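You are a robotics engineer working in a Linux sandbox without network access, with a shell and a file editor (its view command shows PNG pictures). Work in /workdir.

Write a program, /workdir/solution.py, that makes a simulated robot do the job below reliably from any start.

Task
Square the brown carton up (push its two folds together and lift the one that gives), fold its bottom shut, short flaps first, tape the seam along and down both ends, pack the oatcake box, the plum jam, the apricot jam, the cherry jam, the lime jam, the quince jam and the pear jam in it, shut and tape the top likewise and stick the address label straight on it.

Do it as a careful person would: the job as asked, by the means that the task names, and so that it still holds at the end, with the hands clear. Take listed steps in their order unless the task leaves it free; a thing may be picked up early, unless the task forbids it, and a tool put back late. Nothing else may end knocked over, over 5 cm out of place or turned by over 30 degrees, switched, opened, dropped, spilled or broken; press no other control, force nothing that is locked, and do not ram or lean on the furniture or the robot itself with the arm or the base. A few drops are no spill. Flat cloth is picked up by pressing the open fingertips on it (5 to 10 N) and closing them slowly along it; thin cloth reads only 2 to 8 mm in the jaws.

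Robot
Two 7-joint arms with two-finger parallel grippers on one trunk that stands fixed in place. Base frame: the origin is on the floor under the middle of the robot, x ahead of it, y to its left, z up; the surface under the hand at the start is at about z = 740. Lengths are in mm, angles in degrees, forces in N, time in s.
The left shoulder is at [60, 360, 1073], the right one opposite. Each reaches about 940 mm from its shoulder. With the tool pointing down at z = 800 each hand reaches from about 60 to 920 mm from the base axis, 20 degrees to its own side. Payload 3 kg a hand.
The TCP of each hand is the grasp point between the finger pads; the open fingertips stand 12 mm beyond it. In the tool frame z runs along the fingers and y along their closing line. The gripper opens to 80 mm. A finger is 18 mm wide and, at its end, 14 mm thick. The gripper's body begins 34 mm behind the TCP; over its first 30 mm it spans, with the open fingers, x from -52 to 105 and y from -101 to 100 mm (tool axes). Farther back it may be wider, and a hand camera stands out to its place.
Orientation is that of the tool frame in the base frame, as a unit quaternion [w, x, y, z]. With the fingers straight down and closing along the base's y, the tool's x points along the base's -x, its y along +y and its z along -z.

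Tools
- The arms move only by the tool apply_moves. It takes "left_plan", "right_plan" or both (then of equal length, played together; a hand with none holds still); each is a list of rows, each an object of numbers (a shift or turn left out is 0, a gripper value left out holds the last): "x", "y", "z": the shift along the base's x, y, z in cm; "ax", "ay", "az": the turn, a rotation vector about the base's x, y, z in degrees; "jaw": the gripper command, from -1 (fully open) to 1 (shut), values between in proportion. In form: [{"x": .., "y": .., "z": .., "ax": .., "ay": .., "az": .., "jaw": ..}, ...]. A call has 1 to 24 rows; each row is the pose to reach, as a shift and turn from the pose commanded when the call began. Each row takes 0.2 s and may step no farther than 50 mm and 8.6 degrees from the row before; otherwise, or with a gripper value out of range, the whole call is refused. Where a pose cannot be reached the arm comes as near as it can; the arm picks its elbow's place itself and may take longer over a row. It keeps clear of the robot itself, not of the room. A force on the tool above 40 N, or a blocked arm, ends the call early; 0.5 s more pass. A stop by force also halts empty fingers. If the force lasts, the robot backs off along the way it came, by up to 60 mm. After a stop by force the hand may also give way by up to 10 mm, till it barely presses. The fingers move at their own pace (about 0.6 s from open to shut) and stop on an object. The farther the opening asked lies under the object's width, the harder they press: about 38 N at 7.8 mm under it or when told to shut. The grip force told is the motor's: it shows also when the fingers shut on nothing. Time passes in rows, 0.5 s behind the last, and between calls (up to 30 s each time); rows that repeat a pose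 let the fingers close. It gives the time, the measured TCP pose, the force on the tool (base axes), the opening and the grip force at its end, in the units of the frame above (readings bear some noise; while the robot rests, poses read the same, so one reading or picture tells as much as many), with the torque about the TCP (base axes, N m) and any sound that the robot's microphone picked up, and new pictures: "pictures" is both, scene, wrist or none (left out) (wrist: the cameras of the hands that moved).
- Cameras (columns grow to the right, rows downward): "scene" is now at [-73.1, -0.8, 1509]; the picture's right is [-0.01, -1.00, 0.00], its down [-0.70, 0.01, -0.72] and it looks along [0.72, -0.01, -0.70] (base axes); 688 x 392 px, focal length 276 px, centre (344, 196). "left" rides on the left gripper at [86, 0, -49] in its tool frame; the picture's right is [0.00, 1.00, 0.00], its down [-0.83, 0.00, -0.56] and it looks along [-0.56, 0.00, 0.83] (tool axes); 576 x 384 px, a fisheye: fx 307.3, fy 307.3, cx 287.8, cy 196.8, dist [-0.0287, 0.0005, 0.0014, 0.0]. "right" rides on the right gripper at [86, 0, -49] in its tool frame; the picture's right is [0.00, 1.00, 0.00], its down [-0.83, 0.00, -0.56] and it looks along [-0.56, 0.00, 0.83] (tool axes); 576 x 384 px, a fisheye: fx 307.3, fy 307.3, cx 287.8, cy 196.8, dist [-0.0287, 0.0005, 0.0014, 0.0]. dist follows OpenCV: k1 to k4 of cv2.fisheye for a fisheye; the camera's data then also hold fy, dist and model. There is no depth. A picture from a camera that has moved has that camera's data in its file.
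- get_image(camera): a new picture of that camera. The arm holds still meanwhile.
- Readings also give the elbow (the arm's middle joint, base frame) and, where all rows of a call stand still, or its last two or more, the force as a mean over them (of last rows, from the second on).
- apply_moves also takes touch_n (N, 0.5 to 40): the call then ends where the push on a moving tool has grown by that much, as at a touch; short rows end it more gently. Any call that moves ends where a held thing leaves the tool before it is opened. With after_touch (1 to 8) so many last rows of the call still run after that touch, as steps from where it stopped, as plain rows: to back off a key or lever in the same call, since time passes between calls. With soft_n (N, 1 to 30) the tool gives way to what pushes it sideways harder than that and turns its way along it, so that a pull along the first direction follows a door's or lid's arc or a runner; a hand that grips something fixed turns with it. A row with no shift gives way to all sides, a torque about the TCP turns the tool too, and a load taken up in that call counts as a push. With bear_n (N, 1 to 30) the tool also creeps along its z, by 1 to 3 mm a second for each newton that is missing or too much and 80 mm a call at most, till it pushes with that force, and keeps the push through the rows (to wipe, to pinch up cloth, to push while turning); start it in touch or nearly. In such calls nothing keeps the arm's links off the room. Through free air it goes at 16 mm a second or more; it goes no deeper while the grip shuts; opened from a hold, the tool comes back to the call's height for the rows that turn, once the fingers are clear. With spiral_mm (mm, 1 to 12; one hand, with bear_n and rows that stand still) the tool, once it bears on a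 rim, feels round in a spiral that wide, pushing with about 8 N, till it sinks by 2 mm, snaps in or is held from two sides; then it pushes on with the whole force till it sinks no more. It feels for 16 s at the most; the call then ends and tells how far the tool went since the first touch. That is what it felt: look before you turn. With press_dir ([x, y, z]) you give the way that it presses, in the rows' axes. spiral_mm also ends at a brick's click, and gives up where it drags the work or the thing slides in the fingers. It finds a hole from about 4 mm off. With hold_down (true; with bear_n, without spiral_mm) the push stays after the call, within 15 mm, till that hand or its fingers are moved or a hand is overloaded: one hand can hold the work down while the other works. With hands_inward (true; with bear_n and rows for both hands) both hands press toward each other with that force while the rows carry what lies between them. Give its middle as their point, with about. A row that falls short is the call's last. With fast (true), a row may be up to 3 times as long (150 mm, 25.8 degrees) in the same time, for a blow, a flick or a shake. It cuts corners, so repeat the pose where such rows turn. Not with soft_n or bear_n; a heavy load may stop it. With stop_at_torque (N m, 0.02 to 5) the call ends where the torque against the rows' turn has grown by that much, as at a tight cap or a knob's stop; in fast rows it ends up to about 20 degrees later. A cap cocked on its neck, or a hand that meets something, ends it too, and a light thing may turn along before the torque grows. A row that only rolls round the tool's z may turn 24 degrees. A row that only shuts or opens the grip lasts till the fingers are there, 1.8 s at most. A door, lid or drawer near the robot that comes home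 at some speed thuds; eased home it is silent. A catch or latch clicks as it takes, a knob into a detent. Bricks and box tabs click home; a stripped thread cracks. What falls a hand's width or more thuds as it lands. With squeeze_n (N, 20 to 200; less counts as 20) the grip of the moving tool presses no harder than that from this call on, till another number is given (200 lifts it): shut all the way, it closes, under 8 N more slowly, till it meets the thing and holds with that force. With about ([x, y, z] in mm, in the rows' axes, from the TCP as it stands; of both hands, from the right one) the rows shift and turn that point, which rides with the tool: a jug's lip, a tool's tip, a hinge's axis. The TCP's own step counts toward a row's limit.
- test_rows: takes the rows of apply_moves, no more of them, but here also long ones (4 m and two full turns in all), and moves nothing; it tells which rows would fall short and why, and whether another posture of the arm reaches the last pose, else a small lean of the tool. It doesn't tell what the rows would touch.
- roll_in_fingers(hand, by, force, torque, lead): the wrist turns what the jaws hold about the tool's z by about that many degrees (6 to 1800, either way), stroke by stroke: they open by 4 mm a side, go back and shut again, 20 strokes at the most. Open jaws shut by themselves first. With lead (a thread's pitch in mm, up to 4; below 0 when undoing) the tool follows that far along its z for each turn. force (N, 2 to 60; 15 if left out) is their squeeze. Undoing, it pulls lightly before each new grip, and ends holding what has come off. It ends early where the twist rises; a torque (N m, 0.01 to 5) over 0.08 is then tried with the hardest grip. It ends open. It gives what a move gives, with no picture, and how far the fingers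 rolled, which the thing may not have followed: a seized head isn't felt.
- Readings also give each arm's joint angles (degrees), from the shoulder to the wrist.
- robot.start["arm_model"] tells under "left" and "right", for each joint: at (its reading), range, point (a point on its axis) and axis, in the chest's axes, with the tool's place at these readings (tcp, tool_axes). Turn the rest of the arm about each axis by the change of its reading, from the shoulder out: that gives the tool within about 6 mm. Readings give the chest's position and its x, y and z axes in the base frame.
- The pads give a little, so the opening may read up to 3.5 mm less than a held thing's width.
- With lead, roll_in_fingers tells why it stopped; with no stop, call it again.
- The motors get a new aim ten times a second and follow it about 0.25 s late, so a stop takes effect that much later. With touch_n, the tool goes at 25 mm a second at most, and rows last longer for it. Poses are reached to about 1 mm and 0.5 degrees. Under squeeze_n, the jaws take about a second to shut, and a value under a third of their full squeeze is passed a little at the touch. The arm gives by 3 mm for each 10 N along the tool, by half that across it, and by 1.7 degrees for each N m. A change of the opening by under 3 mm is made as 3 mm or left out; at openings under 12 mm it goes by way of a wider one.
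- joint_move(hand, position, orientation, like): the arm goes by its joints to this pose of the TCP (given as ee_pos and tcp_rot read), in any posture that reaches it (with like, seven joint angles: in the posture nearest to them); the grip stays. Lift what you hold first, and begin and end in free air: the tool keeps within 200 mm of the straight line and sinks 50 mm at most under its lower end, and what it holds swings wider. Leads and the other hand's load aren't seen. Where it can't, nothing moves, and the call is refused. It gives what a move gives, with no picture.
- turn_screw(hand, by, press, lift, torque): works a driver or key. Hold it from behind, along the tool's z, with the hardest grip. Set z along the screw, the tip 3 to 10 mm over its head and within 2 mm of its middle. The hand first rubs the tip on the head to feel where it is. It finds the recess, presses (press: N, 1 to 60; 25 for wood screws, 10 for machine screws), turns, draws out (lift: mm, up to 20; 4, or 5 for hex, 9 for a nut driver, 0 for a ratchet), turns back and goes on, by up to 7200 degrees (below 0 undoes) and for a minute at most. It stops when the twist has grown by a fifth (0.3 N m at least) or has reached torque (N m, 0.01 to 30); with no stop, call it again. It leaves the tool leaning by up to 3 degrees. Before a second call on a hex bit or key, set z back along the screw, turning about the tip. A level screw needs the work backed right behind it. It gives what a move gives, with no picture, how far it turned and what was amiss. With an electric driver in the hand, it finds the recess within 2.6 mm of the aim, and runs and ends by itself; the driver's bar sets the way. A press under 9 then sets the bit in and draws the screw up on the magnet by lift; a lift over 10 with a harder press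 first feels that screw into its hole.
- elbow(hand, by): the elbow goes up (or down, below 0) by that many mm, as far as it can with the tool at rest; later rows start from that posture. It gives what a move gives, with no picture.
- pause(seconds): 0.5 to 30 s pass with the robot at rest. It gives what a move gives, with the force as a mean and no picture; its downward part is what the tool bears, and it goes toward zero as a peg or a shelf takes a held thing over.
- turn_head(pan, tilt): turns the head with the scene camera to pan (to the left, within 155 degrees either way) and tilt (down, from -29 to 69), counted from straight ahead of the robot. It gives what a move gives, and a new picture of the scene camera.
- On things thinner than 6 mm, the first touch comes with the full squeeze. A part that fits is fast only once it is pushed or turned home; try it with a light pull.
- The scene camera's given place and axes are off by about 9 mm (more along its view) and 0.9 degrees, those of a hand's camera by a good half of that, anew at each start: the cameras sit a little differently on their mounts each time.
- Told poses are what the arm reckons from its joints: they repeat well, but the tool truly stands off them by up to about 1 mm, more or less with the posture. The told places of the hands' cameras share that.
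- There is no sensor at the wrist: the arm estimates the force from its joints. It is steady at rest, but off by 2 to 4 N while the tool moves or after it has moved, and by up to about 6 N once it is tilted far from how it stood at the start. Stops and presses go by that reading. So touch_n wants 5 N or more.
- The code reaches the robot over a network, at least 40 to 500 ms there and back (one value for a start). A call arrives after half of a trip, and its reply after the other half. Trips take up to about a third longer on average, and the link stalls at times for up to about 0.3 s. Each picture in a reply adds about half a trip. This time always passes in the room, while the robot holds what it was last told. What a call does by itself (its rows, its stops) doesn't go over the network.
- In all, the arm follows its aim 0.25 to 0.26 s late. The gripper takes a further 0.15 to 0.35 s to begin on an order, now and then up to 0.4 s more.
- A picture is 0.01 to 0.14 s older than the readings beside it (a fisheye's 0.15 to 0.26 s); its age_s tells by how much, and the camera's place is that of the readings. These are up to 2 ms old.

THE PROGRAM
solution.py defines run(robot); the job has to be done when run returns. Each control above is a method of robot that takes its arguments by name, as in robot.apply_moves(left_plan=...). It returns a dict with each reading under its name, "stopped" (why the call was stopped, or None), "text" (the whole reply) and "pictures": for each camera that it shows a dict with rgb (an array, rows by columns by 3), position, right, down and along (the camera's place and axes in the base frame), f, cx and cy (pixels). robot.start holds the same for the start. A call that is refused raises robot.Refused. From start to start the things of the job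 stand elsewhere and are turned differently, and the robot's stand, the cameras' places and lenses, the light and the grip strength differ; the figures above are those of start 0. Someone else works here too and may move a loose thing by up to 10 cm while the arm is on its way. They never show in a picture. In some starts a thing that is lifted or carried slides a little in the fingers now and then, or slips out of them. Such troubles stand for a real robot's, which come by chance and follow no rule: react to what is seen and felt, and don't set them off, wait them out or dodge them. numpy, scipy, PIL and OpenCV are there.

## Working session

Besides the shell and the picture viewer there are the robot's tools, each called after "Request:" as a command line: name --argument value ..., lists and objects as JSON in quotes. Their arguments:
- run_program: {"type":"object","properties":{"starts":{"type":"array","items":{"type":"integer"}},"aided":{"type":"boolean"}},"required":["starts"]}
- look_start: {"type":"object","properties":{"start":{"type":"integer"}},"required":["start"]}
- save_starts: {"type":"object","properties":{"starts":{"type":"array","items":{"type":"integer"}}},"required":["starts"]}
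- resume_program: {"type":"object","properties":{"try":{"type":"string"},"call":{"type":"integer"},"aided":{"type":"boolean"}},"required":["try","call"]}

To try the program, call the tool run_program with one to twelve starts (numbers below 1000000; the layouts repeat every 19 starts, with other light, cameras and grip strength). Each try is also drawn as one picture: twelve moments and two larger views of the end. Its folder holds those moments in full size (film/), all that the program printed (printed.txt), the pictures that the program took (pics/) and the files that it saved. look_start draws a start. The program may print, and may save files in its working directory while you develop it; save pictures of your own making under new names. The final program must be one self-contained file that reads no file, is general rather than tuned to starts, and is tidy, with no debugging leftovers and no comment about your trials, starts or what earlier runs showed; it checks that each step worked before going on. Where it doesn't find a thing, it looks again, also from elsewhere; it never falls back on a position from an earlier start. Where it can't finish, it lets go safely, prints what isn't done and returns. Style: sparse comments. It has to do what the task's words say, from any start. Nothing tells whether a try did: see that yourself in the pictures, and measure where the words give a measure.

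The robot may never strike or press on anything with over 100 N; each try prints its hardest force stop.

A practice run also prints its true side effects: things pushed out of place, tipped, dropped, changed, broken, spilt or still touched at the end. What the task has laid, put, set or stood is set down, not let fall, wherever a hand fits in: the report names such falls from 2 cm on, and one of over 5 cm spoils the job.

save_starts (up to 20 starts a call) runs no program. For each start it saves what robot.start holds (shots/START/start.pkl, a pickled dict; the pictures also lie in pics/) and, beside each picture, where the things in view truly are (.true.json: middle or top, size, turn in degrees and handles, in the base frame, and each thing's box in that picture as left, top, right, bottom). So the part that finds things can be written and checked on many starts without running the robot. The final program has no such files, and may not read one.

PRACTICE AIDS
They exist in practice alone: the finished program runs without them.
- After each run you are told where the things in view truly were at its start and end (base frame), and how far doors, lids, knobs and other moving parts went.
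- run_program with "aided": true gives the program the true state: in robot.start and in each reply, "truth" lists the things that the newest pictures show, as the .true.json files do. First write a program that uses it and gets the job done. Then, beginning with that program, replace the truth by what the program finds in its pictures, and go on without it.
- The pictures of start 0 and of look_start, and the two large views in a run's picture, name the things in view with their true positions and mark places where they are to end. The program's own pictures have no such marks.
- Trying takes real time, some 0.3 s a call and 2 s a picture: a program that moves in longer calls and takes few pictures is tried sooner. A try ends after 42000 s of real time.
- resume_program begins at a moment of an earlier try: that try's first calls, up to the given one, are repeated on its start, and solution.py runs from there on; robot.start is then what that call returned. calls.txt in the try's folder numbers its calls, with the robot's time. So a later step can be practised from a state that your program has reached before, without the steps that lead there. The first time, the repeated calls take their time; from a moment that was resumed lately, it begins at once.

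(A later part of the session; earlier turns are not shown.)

```bash
cd /workdir/src; cat p3_pilot.py p4_moves.py
```

```text
# ---------------------------------------------------------------- routes

BODY = np.array([(i * x, y, z) for x, half, z in ((20, 103, -35), (30, 96, -78), (24, 103, -112))
                 for i in (-1, 1) for y in np.linspace(-half, half, 7)]
                + [(x, y, z) for x, z in ((-52, -40), (45, -55), (73, -51), (101, -56), (108, -85), (-45, -160), (45, -160))
                   for y in (-24, 0, 24)] + [(-35, -72, -128), (-72, -35, -128), (-52, -52, -150)])
AMPLE = 20
EASY_POSTURE = vec(0, 0, 0, 125, 0, 60, 0)
Way = namedtuple('Way', 'margin plain top entry arc postures')


def hand_points(opening):
    fingers = [(x, side * (opening / 2 + t), z) for side in (-1, 1) for x in (-9, 9)
               for t, z in ((0, 12), (14, 12), (0, -12), (20, -12), (26, -30))]
    return np.r_[BODY, fingers]


def raised(waypoint, z):
    return (vec(*waypoint[0][:2], max(z, waypoint[0][2])), *waypoint[1:])


def densify(path):
    return [path[0]] + [row[0] for row in subdivide([path], 50, 10)]


class Pilot(Bot):
    """Finds ways through free air, and postures that keep the arms off the room."""

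    def __init__(self, robot):
        super().__init__(robot)
        chest = vec(*robot.start['chest position'])
        self.arms = {h: Arm(robot.start['arm_model'][h], chest) for h in SIDES}
        self.table, self.half_width = BASE, 600
        self.things = []
        self.load = {h: np.zeros((0, 3)) for h in SIDES}

    def gap(self, P, skip=None):
        """How far points are from the side walls and from all things but one."""
        return np.min([self.half_width + 15 - abs(self.table.local(P)[..., 1])]
                      + [thing.gap(P) for thing in self.things if thing is not skip], 0)

    def room(self, hand, p, R, opening=80, skip=None):
        """How far a hand and its load stay from walls and things at these poses."""
        P = p[..., None, :] + np.r_[hand_points(opening), self.load[hand]] @ R.swapaxes(-1, -2)
        return self.gap(P, skip).min(-1)

    def room_along(self, hand, path, **options):
        return self.room(hand, np.array([w[0] for w in path]), np.array([w[1] for w in path]), **options).min()

    def margin(self, hand, q):
        P, radii = self.arms[hand].links(q)
        gap = np.minimum(self.gap(P), P[..., 2] - TABLE) - radii
        trunk = np.hypot(P[..., 0], P[..., 1]).min(1) - 190
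        return np.minimum(np.minimum(gap.min(1), trunk), 3 * self.arms[hand].slack(q))

    def trace(self, hand, q, path):
        """Follows a path from many postures at once. Gives the last postures and the least margins."""
        least = np.inf
        for w in path:
            q, miss = self.arms[hand].follow(q, *w[:2])
            least = np.minimum(least, self.margin(hand, q) - 20 * np.maximum(miss - 1, 0))
        return q, least

    def postures(self, hand, p, R):
        arm = self.arms[hand]
        share = np.random.default_rng(0).uniform(.15, .85, (160, 7))
        q, miss = arm.follow(arm.low + (arm.high - arm.low) * share, p, R, rounds=25)
        return q[(miss < .5) & (self.margin(hand, q) > 0)]

    def apart(self, hand, p, R):
        """How far a hand and its load stay from the other arm at these poses."""
        other = LEFT if hand == RIGHT else RIGHT
        balls, radii = self.arms[other].links(self.joints(other)[None])
        tcp, axes = self.pose(other)
        balls, radii = np.r_[balls[0], tcp + BODY[::3] @ axes.T], np.r_[radii, [25] * len(BODY[::3])]
        P = p[..., None, :] + np.r_[BODY[::2], self.load[hand]] @ R.swapaxes(-1, -2)
        return (np.linalg.norm(P[..., None, :] - balls, axis=-1) - radii).min((-1, -2))

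    def flight(self, hand, start, goal, spare):
        """Poses from over start to over goal, as low as they pass all things with room to spare."""
        def lowest(start, goal):
            for z in min(start[0][2], goal[0][2]) + np.arange(0, 500, 20):
                poses = [raised(start, z)] + swing(hand, raised(start, z), raised(goal, z))
                P = np.array([p + np.r_[hand_points(80), self.load[hand]] @ R.T for p, R, *_ in poses])
                if min([P[..., 2].min() - JAR_TOP] + [thing.gap(P).min() for thing in self.things]) > spare:
                    break
            return poses[:-1] + [raised(goal, z)]

        return lowest(lowest(start, start)[0], lowest(goal, goal)[0])

    def plan(self, hand, path, like=None):
        """A way to a path's start, at some height over things."""
        ways = []
        for spare in 18, 70:
            ways.append(self.way_along(hand, self.flight(hand, self.aim[hand], path[0], spare), path, like))
            if ways[-1].margin > 12:
                break
        return max(ways, key=lambda way: way.margin)

    def way_along(self, hand, flight, path, like):
        """Goes straight if the arm can do the whole path after that,
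        else along an arc or by the joints into a better posture. Plain is the margin without the joints' move."""
        top, entry = flight[0], flight[-1]
        onward = densify([entry] + path)
        q, _ = self.trace(hand, self.joints(hand)[None], densify([self.aim[hand], top]))

        def judge(flight):
            there, margin = self.trace(hand, q, flight)
            after = self.trace(hand, there, onward)[1][0]
            return (min(margin[0], self.room_along(hand, flight) + 2), there,
                    after if like is None or norm(there - like) < 120 else min(after, 0))

        during, _, after = judge(flight)
        straight = Way(min(during, after), min(during, after), top, entry, [], [])
        Q = self.postures(hand, *entry[:2]) if straight.margin < AMPLE else []
        if not len(Q):
            return straight
        between = q + (Q - q) * np.linspace(0, 1, 15)[1:, None, None]
        margins = self.trace(hand, Q, onward)[1]
        for joints, middle in zip(between[:-1], sin(np.linspace(0, 180, 15)[1:])):
            p, R, _, _ = self.arms[hand].forward(joints)
            stray = middle * abs(Q - q)[:, :3].max(1) / 4
            margins = np.min([margins, self.margin(hand, joints) - stray, self.room(hand, p, R) - 5,
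                              self.apart(hand, p, R), p[:, 2] - min(top[0][2], entry[0][2]) + 75], 0)
        merit = (np.minimum(margins, 2 * AMPLE) - .25 * np.maximum(abs(Q[:, [0, 2]]) - 70, 0).sum(1)
                 - .08 * np.linalg.norm(Q - (q if like is None else like), axis=1))
        if like is not None:
            merit[np.linalg.norm(Q - like, axis=1) > 120] -= 100
        best = np.argsort(-merit)[:5]
        if margins[best[0]] < straight.margin + 3:
            return straight
        arc = densify([top] + list(zip(*self.arms[hand].forward(between[:, best[0]])[:2])))
        during, there, after = judge(arc)
        if during < 5 or norm(there - Q[best[0]]) > 120:
            return straight._replace(margin=margins[best[0]], postures=Q[best])
        return Way(margins[best[0]], after, top, entry, arc, Q[best] if after < min(AMPLE, margins[best[0]] - 5) else [])

    def travel(self, paths, frame=BASE, like=None, detour=False):
        """Brings each hand to the start of its path, in a posture that can do the rest."""
        paths = {h: [frame.pose(*w) for w in path] for h, path in paths.items()}
        for _ in range(3):
            ways = {h: self.set_out(h, path, like, detour) for h, path in paths.items()}
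            self.glide({h: way.top for h, way in ways.items() if not way.arc and not len(way.postures)})
            self.play({h: [(*w, *way.entry[2:]) for w in swing(h, self.aim[h], way.entry)] + paths[h][:1]
                       for h, way in ways.items()}, step=47, degrees=8)
            paths = {h: path for h, path in paths.items() if self.margin_along(h, path) < min(8, ways[h].margin - 8)}
            if not paths:
                return
        require(all(self.margin_along(h, path) > -8 for h, path in paths.items()), 'the arm takes no safe posture')

    def set_out(self, hand, path, like, detour):
        """Chooses a way, and changes the arm's posture if that asks for it."""
        way = self.plan(hand, path, like)
        if way.margin < 0 or not self.change_posture(hand, way):
            if not detour:
                self.draw_back(hand)
                way = self.plan(hand, path, like)
            require(way.margin > min(0, self.margin_along(hand, [])) - 5 and self.change_posture(hand, way),
                    'no safe way for the arm')
        return way

    def margin_along(self, hand, path):
        return self.trace(hand, self.joints(hand)[None], densify([self.aim[hand]] + path))[1][0]

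    def draw_back(self, hand):
        """Takes a hand up into free air, and unwinds its arm."""
        self.travel({hand: [(vec(560, SIDES[hand] * 300, 1080), DOWN)]}, detour=True)
        if norm(self.joints(hand) - EASY_POSTURE) > 90:
            with suppress(self.robot.Refused):
                self.reposture(hand, *self.aim[hand], EASY_POSTURE)

    def glide(self, goals):
        if any(norm(w[0] - self.aim[h][0]) > 3 for h, w in goals.items()):
            self.play({h: [w] for h, w in goals.items()})

    def change_posture(self, hand, way):
        """A long move by the joints may sink, so after an arc the hand first rises."""
        if way.arc:
            self.play({hand: way.arc})
        if not len(way.postures):
            return True
        far = way.arc and norm(self.joints(hand) - way.postures[0]) > 50
        goal = raised(way.entry, min(way.entry[0][2] + 80, 1100)) if far else way.entry
        self.play({hand: [goal if way.arc else way.top]})
        for like in way.postures:
            try:
                with suppress(self.robot.Refused):
                    self.reposture(hand, *goal[:2], like)
                    return True
            except Stopped:
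                return False
        return way.plain > 3

    def mind_elbow(self, hand, path, frame):
        """Raises the elbow if it would swing into the room along a path."""
        if self.margin_along(hand, [frame.pose(*w) for w in path]) < AMPLE:
            self.state = self.robot.elbow(hand=hand, by=80)


# ---------------------------------------------------------------- manoeuvres, in the carton's frame
# Its seam runs along y. A manoeuvre gives one hand's legs, each a list of waypoints.

LONG, SHORT, FLAP = 87, 122, 85              # hinges from the middle; a flap's length
RIM, HIGH_RIM = TABLE + 99, TABLE + 183      # the short flaps' hinges: top up, bottom up
LONG_RIM, LID = 4, 6                         # the long flaps' hinges and their top, over that


def lengthwise(side, lean):
    return Rx(-side * lean) @ DOWN


def crosswise(side, lean):
    return Rx(-side * lean) @ Rz(-side * 90) @ DOWN


def level(side, roll, dip):
    return Ry(-roll) @ tool((0, -side * cos(dip), -sin(dip)), (0, 0, 1))


def by_point(place, R, point, *opening):
    """The waypoint that brings a point of the tool to a place."""
    return (vec(*place) - R @ point, R, *opening)


def offset(waypoint, *shift):
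    return (waypoint[0] + shift, *waypoint[1:])


def on_flap(hinge, way, angle, reach, R, opening, finger=0):
    """A fingertip behind a flap that has folded by an angle toward a way."""
    along, behind = way * sin(angle) + UP * cos(angle), UP * sin(angle) - way * cos(angle)
    lead = np.clip(-8 * behind @ R, -1, 1)
    point = vec(9 * lead[0], finger * (opening / 2 + 7) + 7 * lead[1], 12)
    return by_point(hinge + along * reach + 2 * behind, R, point, opening)


def opening_legs(side, first, slide, sunk=10):
    """Pushes the two folds together and lifts the right one, from the angle at which the walls stand.
    On the way the hands slide the carton by (x, y, yaw)."""
    def left(angle, push):
        lean = np.interp(angle, (16, 30, 50, 80), (-8, 10, 10, 33))
        depth = np.interp(lean, (-8, 10), (6, 0))
        y = 205 - 110 * (1 - cos(angle)) + 3 * sin(angle) - push
        return by_point((0, y, TABLE + 1 + 18 * sin(max(lean, 10)) + depth * .8), crosswise(1, lean), (-9, 0, 12 - depth), 48)

    def right(angle, push):
        lean = np.interp(angle, (40, 88), (0, -40))
        depth = np.interp(angle, (0, 40, 50, 88), (7, 4, 8, 10))
        y = -35 - 110 * (1 - cos(angle)) - 170 * cos(angle) - 4 * sin(angle) + push
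        z = TABLE + np.interp(angle, (0, 5, 40, 50), (11, 5, -1, 3)) + 170 * sin(angle)
        return by_point((0, y, z), crosswise(-1, lean), (-9.5, 0, 12 - depth), 48)

    def at(angle, push=None):
        push = np.interp(angle, (8, 16, 40, 50), (14, 9, 5, 2)) if push is None else push
        return offset((left if side > 0 else right)(angle, push), 0, 25 * (1 - cos(first)), 0)

    def slid(waypoints, share=1):
        return [Frame(*vec(*slide) * share).pose(*w) for w in waypoints]

    def beyond(angle, y, z):
        return offset(top[-1], 0, 170 * (cos(102) - cos(angle)) + y, 170 * (sin(angle) - sin(102)) + z)

    beside = at(first, -14)
    top = [offset(at(88), 0, y * (side < 0), z * (side < 0)) for y, z in ((12, 0), (26, -2))]
    lift = [slid([at(a)], ramp(a, 30, 88))[0] for a in (5, 8, 12, 16, 22, 30, 40, 50, 60, 70, 80, 88) if a > first]
    if side > 0:
        clear = [offset(top[-1], 0, y, z) for y, z in ((45, 4), (90, 60), (90, 150))]
        rest = clear, clear[-1:], clear[-1:], clear[-1:]
    else:
        rest = (top[-1:], [beyond(a, 0, -sunk - 8 * ramp(a, 102, 120)) for a in range(105, 121, 5)],
                [beyond(a, 0, -sunk - 8) for a in range(125, 141, 5)],
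                [beyond(a, -14, 4) for a in range(130, 94, -5)] + [beyond(95, -74, 64)])
    return ([offset(beside, 0, 0, 110), offset(beside, 0, 0, 50)], [offset(beside, 0, 0, 20), beside, at(first)],
            lift + slid(top), *map(slid, rest))


def clasp(side, frame, z, roll, dip, half=115):
    """A hand's fingertips on the carton's end wall."""
    edge = 9 * np.sign(dip)
    return frame.pose(*by_point(vec(0, side * half, z) + Ry(-roll) @ vec(0, 0, edge), level(side, roll, dip), (edge, 0, 12), 72))


def tumbling_legs(side, start, goal, low, high, rolls, dips, carry):
    """Clasps the carton by its ends, turns it about its length and sets it down at the goal."""
    def at(share, z, half=115):
        frame = Frame(*(start.origin + (goal.origin - start.origin) * share)[:2], start.yaw + (goal.yaw - start.yaw) * share)
        return clasp(side, frame, z, np.interp(share, (0, 1), rolls), np.interp(share, np.linspace(0, 1, len(dips)), dips), half)

    return ([at(0, low + 150, 155), at(0, low + 80, 152)], [at(0, low + 20, 150), at(0, low, 140)],
            [at(0, low, 128), at(0, low, 118)],
            [at(share, carry) for share in np.linspace(0, 1, 13)] + [at(1, high + 8)], [at(1, high), at(1, high, 132)],
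            [at(1, high + 20, 150), at(1, high + 150, 158)])


def crease_short_legs(side, rim, first):
    """Folds a short flap in and past level, from the angle at which it stands."""
    R, hinge, way = lengthwise(side, 12), vec(10, side * SHORT, rim), vec(0, -side, 0)
    fold = [on_flap(hinge, way, a, np.interp(a, (0, 45, 90, 135), (58, 52, 36, 28)), R, 80, -side) for a in range(0, 106, 7)]
    lead = [offset(fold[0], 0, side * (FLAP * sin(-a) + min(5, -a / 4)), FLAP * (cos(a) - 1)) for a in np.arange(first, 0, 8)]
    start = (lead + fold)[0]
    return ([offset(start, 0, side * 30, 130), offset(start, 0, side * 15, 0)], lead + fold,
            fold[-2:-9:-2] + [offset(fold[-8], 0, side * 40, 110)])


def tuck_legs(side, rim):
    """One finger keeps a short flap down while the other draws a long flap over it."""
    end, sunk = -side, 8 if rim == RIM else 10

    def at(y, z, roll, opening):
        R = level(side, end * roll, 20)
        point = (-9, -end * np.sign(R[0, 1]) * (opening / 2 + 14), 12)
        return by_point((end * 29, side * y, rim + z), R, point, opening)

    def astride(angle):
        reach, roll = 58 - .22 * angle, angle
        for _ in range(4):
            out = 2 + 11.5 * abs(sin(angle - roll))
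            d = vec(LONG - 29 - reach * sin(angle) + out * cos(angle), 8 + reach * cos(angle) + out * sin(angle))
            span = np.sqrt(d @ d - 11.5 ** 2)
            roll = bearing(d) - bearing((span, 11.5))
        return at(95, -sunk, roll, span - 14)

    pinch = [at(95, -max(9, sunk), roll, 80) for roll in (18, 22, 26, 30, 34)]
    for angle in (0, 5, 10, 15, 20, 25, 30, 35, 40, 46, 52, 58, 64, 70, 76):
        pinch += [(*pinch[-1][:2], astride(angle)[2]), astride(angle)]
    ease = [offset(w, 0, 0, 1.5 * i) for i, w in enumerate(pinch[-6:-19:-2], 1)]
    return ([at(165, 170, 15, 80), at(160, 32, 15, 80)],
            [at(140, 32, 15, 80), at(97, 30, 15, 80), at(96, 0, 15, 80), at(95, -10, 15, 80)], pinch, ease,
            [offset(ease[-1], 0, 0, 17), offset(ease[-1], 0, side * 45, 22)], [offset(ease[-1], 0, side * 70, 120)])


def crease_long_legs(side, rim, flap):
    end = -side * flap
    R, hinge = crosswise(side, 28), vec(end * LONG, side * 6, rim + LONG_RIM)
    fold = [on_flap(hinge, vec(-end, 0, 0), a, 62, R, 50, -end * np.sign(R[0, 1])) for a in range(5, 91, 5)]
    return ([offset(fold[0], 0, side * 90, 80), offset(fold[0], end * 4, side * 20, 45), offset(fold[0], end * 4, 0, 0)],
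            fold, [offset(fold[-1], end * 8, 0, 22), offset(fold[-1], end * 28, 0, 50)],
            [offset(fold[-1], end * 30, side * 20, 80), offset(fold[-1], end * 30, side * 150, 130)])


def hold_legs(side, rim):
    """Both fingers of one hand press the long flaps shut. Then it lets the tape gun pass,
    and steadies the carton on the taped end."""
    top = rim + LID

    def at(angle):
        x, z = LONG - 67 * sin(angle) + 2 * cos(angle), 67 * cos(angle) + 2 * sin(angle)
        return by_point((0, side * 70, rim + LONG_RIM + z), crosswise(side, 28), (9, 0, 12), min(80, 2 * x))

    shut, R = [at(a) for a in range(45, 91, 5)], crosswise(side, 2)
    stay, over = by_point((25, -side * 45, top), R, (9, 0, 12)), (vec(-35, side * 45, top + 290), R)
    aside = (vec(-45, side * 410, top + 300), R)
    return ([offset(shut[0], 0, 0, 60), offset(shut[0], 0, 0, 8)], shut + [offset(shut[-1], 0, 0, -d) for d in (2, 4)],
            [offset(shut[-1], 0, 0, 8)],
            [(*offset(shut[-1], 0, side * 30, 48)[:2], 80), (vec(-15, side * 270, top + 150), crosswise(side, 20)), aside],
            [over, offset(stay, -25, side * 15, 175)], [offset(stay, 0, 0, 20)], [offset(stay, 0, 0, -4)],
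            [offset(stay, -10, side * 8, 120), over], [offset(aside, 0, side * 30, 20)])


def spread_short_legs(side):
    R, hinge = crosswise(side, 8), vec(0, side * SHORT, RIM + 2)
    fold = [on_flap(hinge, vec(0, side, 0), a, np.interp(a, (0, 30, 90), (68, 66, 62)), R, 60) for a in np.linspace(0, 115, 18)]
    return ([offset(fold[0], 0, -side * 12, 110), offset(fold[0], 0, -side * 12, 0)], fold,
            fold[15:6:-2] + [offset(fold[7], 0, 0, 90)])


def spread_long_legs(side):
    R, hinge = Ry(-10 * (side > 0)) @ crosswise(side, 28), vec(side * LONG, side * 14, RIM + 6)
    fold = [on_flap(hinge, vec(side, 0, 0), a, 68, R, 30, side * np.sign(R[0, 1])) for a in range(0, 46, 5)]
    return ([offset(fold[0], -side * 10, side * 120, 110), offset(fold[0], -side * 10, side * 30, 80),
             offset(fold[0], -side * 10, 0, 0)], fold,
            fold[6::-3] + [offset(fold[0], 0, side * 30, 80), offset(fold[0], 0, side * 160, 130)])


LABEL_HOLD = tool((1, 0, -1), (0, 1, 0))


def peeling_legs():
    """In the label's frame: scoops up its free end and, once the fingers have shut, peels it off its stand."""
    legs = [(-95, 90), (-85, 30)], [(-85, 8), (-55, 6), (-46, 12), (-40, 20)], [(-50, 30)], [(-80, 150)]
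    return [[(vec(x, 0, LABEL_TOP + z), LABEL_HOLD) for x, z in leg] for leg in legs]


def labelling_legs(side, flap):
    """Sets the hanging label's edge on a long flap, lays it down and draws the opened fingers off."""
    legs = [(3, 150), (3, 110)], [(3, 92), (10, 80), (26, 55), (37, 34), (39, 28)], [(48, 24), (76, 24)], [(102, 90)]
    return [[(vec(44 * flap, y, RIM + LID + z), Rz(-90) @ LABEL_HOLD, opening) for y, z in leg]
            for leg, opening in zip(legs, (0, 0, 12, 12))]


def pinning_legs(side, flap):
    """Holds the label down while the other hand comes off its glue."""
    legs = [(170, 130)], [(34, 14)], [(34, -5)], [(34, 14), (170, 130)]
    return [[by_point((44 * flap, side * y, RIM + LID + z), crosswise(side, 28), (9, 0, 12), 30) for y, z in leg] for leg in legs]


ROLLER = vec(183, -31, 0)
GUN_UPRIGHT = tool((1, 0, 0), (0, 0, 1)) @ DOWN.T
GUN_HOLD = Ry(7) @ DOWN
GUN_HANGS = vec(570, -20, 1220), GUN_UPRIGHT @ GUN_HOLD


def trimming_legs(side):
    """The tape gun sags in the fingers as it is lifted. The other hand pushes its head back till it hangs plumb."""
    legs = [(140, 190), (140, 30)], [(40, 30)], [(64, 30), (64, 220)]
    return [[(GUN_HANGS[0] + (x, side * y, -135), level(side, 0, 12), 0) for x, y in leg] for leg in legs]


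def taping_legs(top, first, last, short=0):
    """Rolls tape up the right wall, along the seam and down the left wall, and cuts it.
    The gun leans along each push, since the fingers bear little twist. A far lean is for a weak grip,
    which gives way, so the roller then keeps moving into the wall."""
    def at(y, z, lean):
        G = Rx(lean) @ GUN_UPRIGHT
        return vec(0, y, top + z) + G @ (vec(short, 0, 0) - ROLLER), G @ GUN_HOLD

    give = ramp(first, 36, 50)
    low = 6 * give - 55
    legs = ([(-165, 100, 8), (-165, 70, 18)], [(-165, low, first)], [(-142, low, first), (-130 - 2 * give, low, first)],
            [(3 * give - 130, -30, first), (5 * give - 130, 9 * give - 6, first), (-133, 7, first - 6), (-133, 12, 28),
             (-127, 15, 24), (-114, 15, 24), (-108, 12, 20), (-106, 12, 10)],
            [(-22, 12, 8)], [(30, 12.3, -20), (116, 12.3, -35), (118, 11.5, -66)],
            [(y, z, last) for y, z in ((124, 11), (129, 11), (136, 9), (141, 3), (142, -8), (137, -11), (131, -17))],
            [(129, -24, last), (129 - 4 * ramp(last, -66, -75), -57, last)],
            [(130, -57, -36), (170, -57, -45)], [(170, 100, -30), (-120, 120, -10)])
    return [[at(*w) for w in leg] for leg in legs]
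```

```bash
cd /workdir/src; cat p1_core.py; cat dbg.py; cat ../dev/fake.py
```

```text
"""Squares a flat carton, shuts and tapes its bottom, packs it, shuts and tapes its top, labels it."""
from collections import namedtuple
from contextlib import suppress
from copy import copy
from itertools import chain, product

import cv2
import numpy as np
from scipy.optimize import least_squares, linear_sum_assignment
from scipy.spatial.transform import Rotation

LEFT, RIGHT = 'left', 'right'
SIDES = {LEFT: 1, RIGHT: -1}
TABLE = 740.0


class Trouble(Exception):
    """A step did not work."""


class Stopped(Trouble):
    """A move ended early."""


class Slipped(Trouble):
    """What a hand held has left it."""


def require(condition, complaint):
    if not condition:
        raise Trouble(complaint)


# ---------------------------------------------------------------- geometry

def vec(*values):
    return np.array(values, float)


def norm(v):
    return float(np.linalg.norm(v))


def unit(v):
    return np.asarray(v, float) / norm(v)


def cos(degrees):
    return np.cos(np.radians(degrees))


def sin(degrees):
    return np.sin(np.radians(degrees))


def bearing(v):
    return float(np.degrees(np.arctan2(v[1], v[0])))


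def wrap(angle, period=360, about=0):
    return (angle - about + period / 2) % period - period / 2 + about


def turn(rotvec):
    return Rotation.from_rotvec(np.radians(rotvec)).as_matrix()


def rotvec(R):
    return np.degrees(Rotation.from_matrix(R).as_rotvec())


def Rx(angle):
    return turn(vec(angle, 0, 0))


def Ry(angle):
    return turn(vec(0, angle, 0))


def Rz(angle):
    return turn(vec(0, 0, angle))


def tool(z, x):
    """The orientation with the fingers along z and the hand's camera on the side of x."""
    z = unit(z)
    x = unit(vec(*x) - z * (z @ x))
    return np.c_[x, np.cross(z, x), z]


DOWN = tool((0, 0, -1), (-1, 0, 0))
UP = vec(0, 0, 1)


class Frame:
    """A place and a turn on the table; heights stay those of the base frame."""

    def __init__(self, x, y, yaw):
        self.x, self.y, self.yaw = float(x), float(y), float(yaw)
        self.origin, self.R = vec(x, y, 0), Rz(yaw)

    def at(self, *p):
        return self.origin + self.R @ vec(*p)

    def points(self, P):
        return self.origin + P @ self.R.T

    def local(self, P):
        return (P - self.origin) @ self.R

    def pose(self, p, R, *more):
        return (self.at(*p), self.R @ R, *more)

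    def moved(self, x, y, yaw=0):
        return Frame(*self.at(x, y, 0)[:2], self.yaw + yaw)

    def distance(self, other):
        return norm(self.origin - other.origin)


BASE = Frame(0, 0, 0)


# ---------------------------------------------------------------- arms

class Arm:
    """Kinematics of one arm, for many postures at once."""

    def __init__(self, model, chest):
        self.zero = vec(*model['at'])
        self.low, self.high = np.array(model['range']).T
        self.points = np.array(model['point']) + chest
        self.axes = np.array([unit(a) for a in model['axis']])
        self.tcp = vec(*model['tcp']) + chest
        self.R = Rotation.from_matrix(np.array(model['tool_axes']).T).as_matrix()

    def forward(self, q):
        R, t = np.tile(np.eye(3), (len(q), 1, 1)), np.zeros((len(q), 3))
        points, axes = [], []
        for point, axis, angle in zip(self.points, self.axes, (q - self.zero).T):
            points.append(R @ point + t)
            axes.append(R @ axis)
            R = R @ turn(angle[:, None] * axis)
            t = points[-1] - R @ point
        return R @ self.tcp + t, R @ self.R, np.stack(points, 1), np.stack(axes, 1)

    def follow(self, q, p, R, rounds=3):
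        """Goes to the poses by the least joint motion, as the robot does. Gives joints and miss."""
        for i in range(rounds + 1):
            tcp, now, points, axes = self.forward(q)
            error = np.c_[p - tcp, np.radians(rotvec(R @ now.transpose(0, 2, 1))) * 300]
            if i == rounds:
                return q, np.linalg.norm(error, axis=1)
            Jt = np.radians(np.concatenate([np.cross(axes, tcp[:, None] - points), axes * 300], 2))
            for _ in range(2):
                step = (Jt @ np.linalg.solve(Jt.transpose(0, 2, 1) @ Jt + .05 * np.eye(6), error[..., None]))[..., 0]
                Jt = Jt * ~((q <= self.low) & (step < 0) | (q >= self.high) & (step > 0))[..., None]
            step *= np.minimum(1, 15 / (abs(step).max(1, keepdims=True) + 1e-9))
            q = np.clip(q + step, self.low, self.high)

    def slack(self, q):
        """Degrees to the nearest joint limit. A stretched elbow counts as one,
        and nearly so does a wound-up shoulder with its axes in line, since it may then wind on."""
        wound = np.maximum(np.maximum(95 - abs(q[:, 0]), abs(q[:, 1]) - 8), 2)
        return np.min([np.minimum(q - self.low, self.high - q).min(1), q[:, 3] - 32, wound], 0)

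    def links(self, q):
        """Balls round elbow and wrist: their middles and radii."""
        tcp, R, P, X = self.forward(q)
        bend = P[:, 4] + 384 * X[:, 4] * np.sign(((P[:, 3] - P[:, 4]) * X[:, 4]).sum(1))[:, None]
        return (np.stack([P[:, 2], bend, P[:, 3] + 60 * X[:, 3], P[:, 3] - 60 * X[:, 3],
                          P[:, 4] + 65 * X[:, 5], P[:, 4] - 65 * X[:, 5], tcp - 240 * R[..., 2]], 1),
                vec(75, 75, 72, 72, 60, 60, 58))


YAW_MIDDLE = {LEFT: -53, RIGHT: 57}


def lean_and_yaw(hand, R):
    axis = np.cross(-UP, R[:, 2])
    lean = axis / max(norm(axis), 1e-9) * np.degrees(np.arctan2(norm(axis), -R[2, 2]))
    return vec(*lean[:2], wrap(bearing(-(turn(-lean) @ R)[:, 0]), about=YAW_MIDDLE[hand]))


def swing(hand, start, end):
    """Poses from start to end that turn the wrist the way its last joint can go."""
    a, b = lean_and_yaw(hand, start[1]), lean_and_yaw(hand, end[1])
    count = int(max(norm(end[0] - start[0]) / 44, norm(b - a) / 7)) + 1
    share = np.arange(1, count + 1)[:, None] / count
    v = a + (b - a) * share
    return list(zip(start[0] + (end[0] - start[0]) * share, turn(v * (1, 1, 0)) @ turn(v * UP) @ DOWN))


def subdivide(paths, step, degrees):
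    """Cuts paths of waypoints (position, orientation[, opening]) into short rows that run together."""
    rows, last = [], [path[0] for path in paths]
    for stops in list(zip(*paths))[1:]:
        goals = [(*w, *old[len(w):]) for w, old in zip(stops, last)]
        moves = [(w[0] - old[0], rotvec(w[1] @ old[1].T)) for w, old in zip(goals, last)]
        count = int(max(max(norm(d) / step, norm(r) / degrees) for d, r in moves)) + 1
        for share in np.arange(1, count + 1) / count:
            rows.append([(old[0] + d * share, turn(r * share) @ old[1], *w[2:])
                         for old, (d, r), w in zip(last, moves, goals)])
        last = goals
    return rows


class Bot:
    """Moves the hands through waypoints."""

    def __init__(self, robot):
        self.robot, self.state = robot, robot.start
        self.aim = {h: self.pose(h) for h in SIDES}
        self.opening = {h: self.width(h) for h in SIDES}

    def pose(self, hand):
        w, x, y, z = self.state[hand + '_tcp_rot']
        return vec(*self.state[hand + '_ee_pos']), Rotation.from_quat([x, y, z, w]).as_matrix()

    def joints(self, hand):
        return vec(*self.state[hand + '_joint angles'])

    def force(self, hand):
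        return vec(*self.state[hand + '_contact_force'])

    def width(self, hand):
        return self.state[hand + '_gripper_width']

    def squeeze(self, hand):
        return self.state[hand + '_finger_force']

    def play(self, paths, frame=BASE, step=40, degrees=7, rest=0, **options):
        """Plays a path for each hand, together, and rests some rows at the end."""
        count = max(map(len, paths.values()))
        rows = subdivide([[(*self.aim[h], self.opening[h])] + [frame.pose(*w) for w in (path + path[-1:] * count)[:count]]
                          for h, path in paths.items()], step, degrees)
        rows += rows[-1:] * rest
        for part in np.array_split(np.arange(len(rows)), -(-len(rows) // 24)):
            self.send(dict(zip(paths, zip(*(rows[i] for i in part)))), options)

    def send(self, rows, options):
        for h in rows:
            p0, R0 = self.aim[h]
            options = {**options, h + '_plan': [
                dict(zip(('x', 'y', 'z', 'ax', 'ay', 'az', 'jaw'),
                         map(float, (*(p - p0) / 10, *rotvec(R @ R0.T), np.clip(1 - w / 40, -1, 1)))))
                for p, R, w in rows[h]]}
        self.state = self.robot.apply_moves(**options)
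        short = 'out of reach' in self.state['text']
        for h in rows:
            self.aim[h] = self.pose(h) if self.state['stopped'] or short else rows[h][-1][:2]
            self.opening[h] = rows[h][-1][2]
        self.check_stop()
        if short and max(norm(self.pose(h)[0] - rows[h][-1][0]) for h in rows) > 8:
            raise Stopped('a pose is out of reach')

    def rest(self):
        """Lets the arms come to rest in free air. A stop leaves their aim unsure; now it is where they stand."""
        self.state = self.robot.pause(seconds=.5)
        self.aim = {h: self.pose(h) for h in SIDES}

    def check_stop(self):
        why = self.state['stopped']
        if why:
            raise Slipped('a thing slipped out of the fingers') if 'left the tool' in why else Stopped(why.split(';')[0])

    def shift(self, shifts, frame=BASE, **options):
        """Moves hands by one or more offsets from where they are aimed."""
        self.play({h: [(self.aim[h][0] + frame.R @ d, self.aim[h][1]) for d in np.atleast_2d(ds)]
                   for h, ds in shifts.items()}, **options)

    def grip(self, hand, opening, **options):
        self.play({hand: [(*self.aim[hand], opening)]}, rest=1, **options)
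        return self.width(hand)

    def feel(self, hand, places, newtons=7):
        """Goes slowly to one or more places, and tells whether a touch ended the move."""
        try:
            self.play({hand: [(p, self.aim[hand][1]) for p in np.atleast_2d(places)]}, step=5, touch_n=newtons)
        except Stopped:
            return True
        return False

    def press(self, hands, push, newtons, stiffness, reach):
        """Creeps along each hand's way till push() reads this force. Gives the distance gone."""
        gone = 0
        for _ in range(6):
            step = np.clip((newtons - push()) / stiffness, max(-4, -reach - gone), min(4, reach - gone))
            if abs(newtons - push()) < max(2, newtons / 7) or abs(step) < .2:
                break
            self.shift({h: way * step for h, way in hands.items()}, step=3, rest=2)
            gone += step
        return gone

    def reposture(self, hand, p, R, like):
        x, y, z, w = Rotation.from_matrix(R).as_quat()
        self.state = self.robot.joint_move(hand=hand, position=[float(v) for v in p], like=[float(v) for v in like],
                                           orientation=[float(v) for v in (w, x, y, z)])
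        self.aim[hand] = self.pose(hand)
        self.check_stop()


# ---- development only
import json, sys, time, pickle, traceback, os
np.set_printoptions(precision=1,suppress=True,linewidth=220)
class Spy:
    def __init__(s,r,n=0): s.r=r; s.start=r.start; s.Refused=r.Refused; s.n=n; s.tag=''; s.truth={}; s.T={}; s.log=open('log.jsonl','w')
    def say(s,*a):
        s.log.write(json.dumps(dict(call='say',n=s.n,tag=s.tag,text=' '.join(map(str,a))))+'\n'); s.log.flush()
    def __getattr__(s,name):
        f=getattr(s.r,name)
        def call(**k):
            try: out=f(**k)
            except s.Refused as e: s.say('REFUSED',name,e); raise
            s.n+=1
            rec={a:v for a,v in out.items() if a not in('pictures','text')}; rec.update(n=s.n,call=name,tag=s.tag)
            fr=[x for x in traceback.extract_stack()[:-1] if x.filename.endswith('solution.py')]
            rec['where']='>'.join(f'{x.name}:{x.lineno}' for x in fr if x.name not in('run','<lambda>','send','<module>','<listcomp>','drive'))
            note=' / '.join(l for l in out['text'].split('\n') if l.strip() and not l.startswith(('time_s','left_','right_','chest','head','truth','stops so far','picture')) and 'joints allow' not in l)
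            rec['note']=note
            if name=='get_image':
                s.truth[k['camera']]={t['name']:t for t in out.get('truth') or []}; s.T.update(s.truth[k['camera']]); p=out['pictures'][k['camera']]
                rec['camera']=k['camera']; rec['pic']={a:v for a,v in p.items() if a!='rgb'}
                rec['file']=f"p{s.n:03d}_{k['camera']}.png"; cv2.imwrite(rec['file'],np.asarray(p['rgb'])[...,::-1]); rec['note']=''
            else: rec.pop('truth',None)
            s.log.write(json.dumps(rec,default=lambda a:np.asarray(a).tolist())+'\n'); s.log.flush()
            return out
        return call
def oracle(T,shape,angles,old):
    C={k[13:]:v for k,v in T.items() if k.startswith('brown carton')}
    ang=[C[k]['now'] if 'back' not in k else 180-C[k]['now'] for k in ('left wall','right wall','back wall') if k in C]
    W={k:vec(*C[k]['centre']) for k in ('left wall','right wall') if k in C}
    if len(W)==2: c=(W['left wall']+W['right wall'])/2; f=Frame(*c[:2],bearing(W['left wall']-W['right wall'])-90)
    else:
        k=next(iter(W)); ax=[C[n]['axis'] for n in C if n.endswith('flap') and n.startswith(('left','right'))]
        yaw=wrap(bearing(ax[0]),180) if ax else old.yaw
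        f=Frame(*W[k][:2],yaw).moved(0,-122 if k[0]=='l' else 122)
    if shape is lying: return f,ang[:1],ang[:1]
    part=' bottom flap' if shape is BOTTOM_UP else ' top flap'
    names=('left','right')+(('back','front') if shape is BOTTOM_UP else ('front','back'))
    return f,[C[n+part]['now'] if n+part in C else a for n,a in zip(names,angles)],ang[:1]
ORACLE=False
def trueframe(T,thing):
    n={'label':'address label','tape gun':'blue tape gun','flat carton':'brown carton'}.get(thing.name,thing.name)
    if n not in T: return None
    t=T[n]
    if thing.kind is LABEL: return Frame(*t['centre'][:2],t['yaw']+90)
    if thing.kind is GUN: return Frame(*t['handles'][0][:2],t['yaw']).moved(50,0)
    if thing.kind is FLAT: return Frame(*t['centre'][:2],t['yaw']+90).moved(0,-85)
    return Frame(*t['centre'][:2],t['yaw'])
class DevJob(Job):
    def steps(s):
        a=Job.steps(s); return a[:1]+(('making room',lambda:s.turn_round(s.work.moved(20,-47,180)) if s.flap<0 else s.make_room(s.squaring_zone(0,s.best_slide(0)))),)+a[1:]
    def refind(s,thing,views,*a,**k):
        old=thing.frame; ok=Job.refind(s,thing,views,*a,**k); t=trueframe(s.robot.T,thing); f=thing.frame
        e=None if t is None else vec(*t.local(f.origin)[:2],0 if thing.kind is JAR else wrap(f.yaw-t.yaw,180))
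        s.robot.say('REFIND' if not ok or f.distance(old)>5 or e is not None and abs(e).max()>2.5 else 'refind',thing.name,ok,'LYING'*(thing.kind is FALLEN_BOX),'moved',round(f.distance(old),1),'err',e); return ok
    def find_fallen(s,jar,views):
        ok=Job.find_fallen(s,jar,views); t=s.robot.T.get(jar.name); f=jar.frame
        s.robot.say('FALLEN',jar.name,ok,(round(f.x),round(f.y),round(f.yaw)),'true',t and t['centre'],'scores',[round(x[0],2) for x in FALLEN_JAR.search(views,f,200,200,2)]); return ok
    def fit_carton(s,shape,angles,choices=()):
        r=s.robot; T={}
        for h in SIDES: T.update(r.truth.get(h,{}))
        try: tr=oracle(T,shape,angles,s.carton.frame) if T else None
        except Exception: tr=None
        got=Job.fit_carton(s,shape,angles,choices)
        d=lambda f:(round(f.x,1),round(f.y,1),round(f.yaw,1))
        r.say('CARTON',{lying:'lying',TOP_UP:'top',BOTTOM_UP:'bottom'}[shape],2,'guess',d(s.carton.frame),[round(a) for a in angles],'got',d(got[0]),[round(a) for a in got[1]],round(float(got[2]),2),*(('true',d(tr[0]),[round(a) for a in tr[1]],tr[2]) if tr else ()))
        return got
class DevSide(DevJob,SidelongJob): pass
def freeze(job):
    K={JAR:'JAR',BOX:'BOX',FALLEN_BOX:'FALLEN_BOX',FALLEN_JAR:'FALLEN_JAR',LABEL:'LABEL',GUN:'GUN',FLAT:'FLAT'}
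    class P(pickle.Pickler):
        def persistent_id(s,o):
            if isinstance(o,Kind): return K[o]
            if o is job.robot: return 'robot'
            if isinstance(o,type) and o.__name__ in globals() and globals()[o.__name__] is o and o.__module__!='numpy' and not o.__module__.startswith('scipy'): return o.__name__
    import io; f=io.BytesIO(); st=job.bot.state; job.bot.state=None; job.views=[]; P(f).dump(job); job.bot.state=st; return f.getvalue()
def thaw(data,robot):
    class U(pickle.Unpickler):
        def persistent_load(s,k): return robot if k=='robot' else globals()[k]
    import io; job=U(io.BytesIO(data)).load(); job.bot.state=robot.start; return job
def drive(robot,first=0,last=99,state=None,n=0):
    r=Spy(robot,n); job=(DevSide if find_bench(robot)[0].local(SHOULDERS[RIGHT])[0] < -620 else DevJob)(r) if state is None else thaw(state,r); t0=time.time()
    for i,(name,step) in enumerate(job.steps()):
        if not first<=i<=last: continue
        r.tag=name; r.say('STEP',i,name,'wall',round(time.time()-t0))
        if i: open(f'state{i}_{r.n}.pkl','wb').write(freeze(job))
        try: step()
        except Exception as e:
            w='>'.join(f'{x.name}:{x.lineno}' for x in traceback.extract_tb(e.__traceback__)[1:])
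            print('FAIL',i,name,r.n,w,repr(e)[:300]); r.say('FAIL',w,repr(e)); 
            for h in SIDES: r.get_image(camera=h)
            return job
        if i==0: r.say('THINGS',[(t.name[:5],round(t.frame.x),round(t.frame.y),round(t.frame.yaw)) for t in job.bot.things],'table',round(job.bot.table.x),round(job.bot.table.y),round(job.bot.table.yaw,1),job.bot.half_width)
    open(f'state{i+1 if last==99 else last+1}_{r.n}.pkl','wb').write(freeze(job))
    print('done',r.n,round(time.time()-t0)); return job
_travel=Pilot.travel
def travel(s,paths,frame=BASE,*a,**k):
    _travel(s,paths,frame,*a,**k)
    for h,p in paths.items():
        m=s.margin_along(h,[frame.pose(*w) for w in p])
        if m<10 and hasattr(s.robot,'say'): s.robot.say('MARGIN',h,round(m),'>'.join(x.name for x in traceback.extract_stack()[-4:-1]))
Pilot.travel=travel
# offline kinematic dry run of the whole job on a saved layout
from lib import *
import sys,traceback
class Refused(Exception): pass
class FakeRobot:
    Refused=Refused
    def __init__(s,n):
        s.start=pickle.load(open(f'/workdir/shots/{n}/start.pkl','rb')); s.st={k:v for k,v in s.start.items() if k!='pictures'}
        ch=vec(*s.start['chest position']); s.arms={h:Arm(s.start['arm_model'][h],ch) for h in SIDES}
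        s.q={h:vec(*s.st[h+'_joint angles'])[None] for h in SIDES}; s.aim={}
        for h in SIDES:
            w,x,y,z=s.st[h+'_tcp_rot']; s.aim[h]=vec(*s.st[h+'_ee_pos']),Rotation.from_quat([x,y,z,w]).as_matrix()
        s.t=0; s.n=0; s.job=None; s.minw={h:0 for h in SIDES}; s.warn=[]
    def out(s,text=''):
        for h in SIDES:
            p,R=s.aim[h]; x,y,z,w=Rotation.from_matrix(R).as_quat()
            s.st[h+'_ee_pos']=list(p); s.st[h+'_tcp_rot']=[w,x,y,z]; s.st[h+'_joint angles']=list(s.q[h][0])
        s.st['left_contact_force']=[0,15,9]; s.st['right_contact_force']=[0,-15,0]
        s.n+=1; return {**s.st,'text':text,'stopped':None,'pictures':{}}
    def where(s): return '>'.join(f'{x.name}:{x.lineno}' for x in traceback.extract_stack() if ('p6_' in x.filename or x.name=='travel' and 'p3_' in x.filename) and x.name not in('<lambda>','<genexpr>','handle','errand','begin'))
    def apply_moves(s,left_plan=None,right_plan=None,**o):
        text=''; plans={h:p for h,p in ((LEFT,left_plan),(RIGHT,right_plan)) if p}; base=dict(s.aim); n=len(next(iter(plans.values()))); assert 1<=n<=24
        for i in range(n):
            for h,plan in plans.items():
                r=plan[i]; p=base[h][0]+10*vec(r['x'],r['y'],r['z']); R=turn(vec(r['ax'],r['ay'],r['az']))@base[h][1]
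                assert norm(p-s.aim[h][0])<50.01 and norm(rotvec(R@s.aim[h][1].T))<8.61,'row too long'
                s.q[h],miss=s.arms[h].follow(s.q[h],p,R,4); s.aim[h]=p,R
                if miss[0]>8: s.warn.append(f'miss {miss[0]:.0f} {h} {s.where()}')
                m=s.job.bot.margin(h,s.q[h])[0]
                if m<0: s.warn.append(f'links {m:.0f} {why(s.job.bot,h,s.q[h][0],None)[0]} {h} {s.where()}')
                s.st[h+'_gripper_width']=max(40*(1-r['jaw']),s.minw[h] if r['jaw']>.99 else 0)
            P={h:s.aim[h][0]+hand_points(s.st[h+'_gripper_width'])@s.aim[h][1].T for h in SIDES}
            d=np.linalg.norm(P[LEFT][:,None]-P[RIGHT],axis=2).min()
            if d<12: s.warn.append(f'hands {d:.0f} {s.where()}')
            for h in plans:
                for t in s.job.bot.things:
                    if t is not s.job.carton and t is not s.target and t.gap(P[h]).min()<3: s.warn.append(f'near {t.name} {t.gap(P[h]).min():.0f} {h} {s.where()}')
        s.t+=.2*n+.8; return s.out(text)
    def joint_move(s,hand,position,orientation,like):
        w,x,y,z=orientation; s.aim[hand]=vec(*position),Rotation.from_quat([x,y,z,w]).as_matrix()
        s.q[hand],_=s.arms[hand].follow(vec(*like)[None],*s.aim[hand],10); s.t+=5; s.jm=getattr(s,'jm',0)+1; return s.out()
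    def elbow(s,hand,by): s.warn.append('elbow '+s.where()); return s.out()
    def pause(s,seconds): s.t+=seconds; return s.out()
    target=None
def layout(n):
    T={}
    for f in glob.glob(f'/workdir/shots/{n}/pics/*.true.json'):
        for t in json.load(open(f))['things']: T[t['name']]=t
    return T
exec(open('/workdir/dev/fakejob.py').read())
def dry(n,last=99):
    r=FakeRobot(n); job=(FakeSide if n==5 else FakeJob)(r); r.job=job; job.n=n; res=[]
    for i,(name,step) in enumerate(job.steps()):
        if i>last: break
        t=time.time()
        try: step()
        except Exception as e:
            res.append(f"FAIL {name} {'>'.join(f'{x.name}:{x.lineno}' for x in traceback.extract_tb(e.__traceback__)[1:])} {e}"); break
    seen={}
    for w in [w for w in r.warn if not(w.startswith('hands') and int(w.split()[1])>=5)]: seen.setdefault(' '.join(x for x in w.split() if not x.lstrip('-').isdigit()),w)
    return f"{n}: t={r.t:.0f} calls={r.n} jm={getattr(r,'jm',0)} moved={getattr(job,'puts',0)} "+'\n    '.join(res+list(seen.values())[:8])
if __name__=='__main__':
    from multiprocessing import Pool
    ns=list(map(int,sys.argv[1:])) or range(19)
    with Pool(min(len(ns),os.cpu_count())) as p:
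        for o in p.imap(dry,ns): print(o,flush=True)
```

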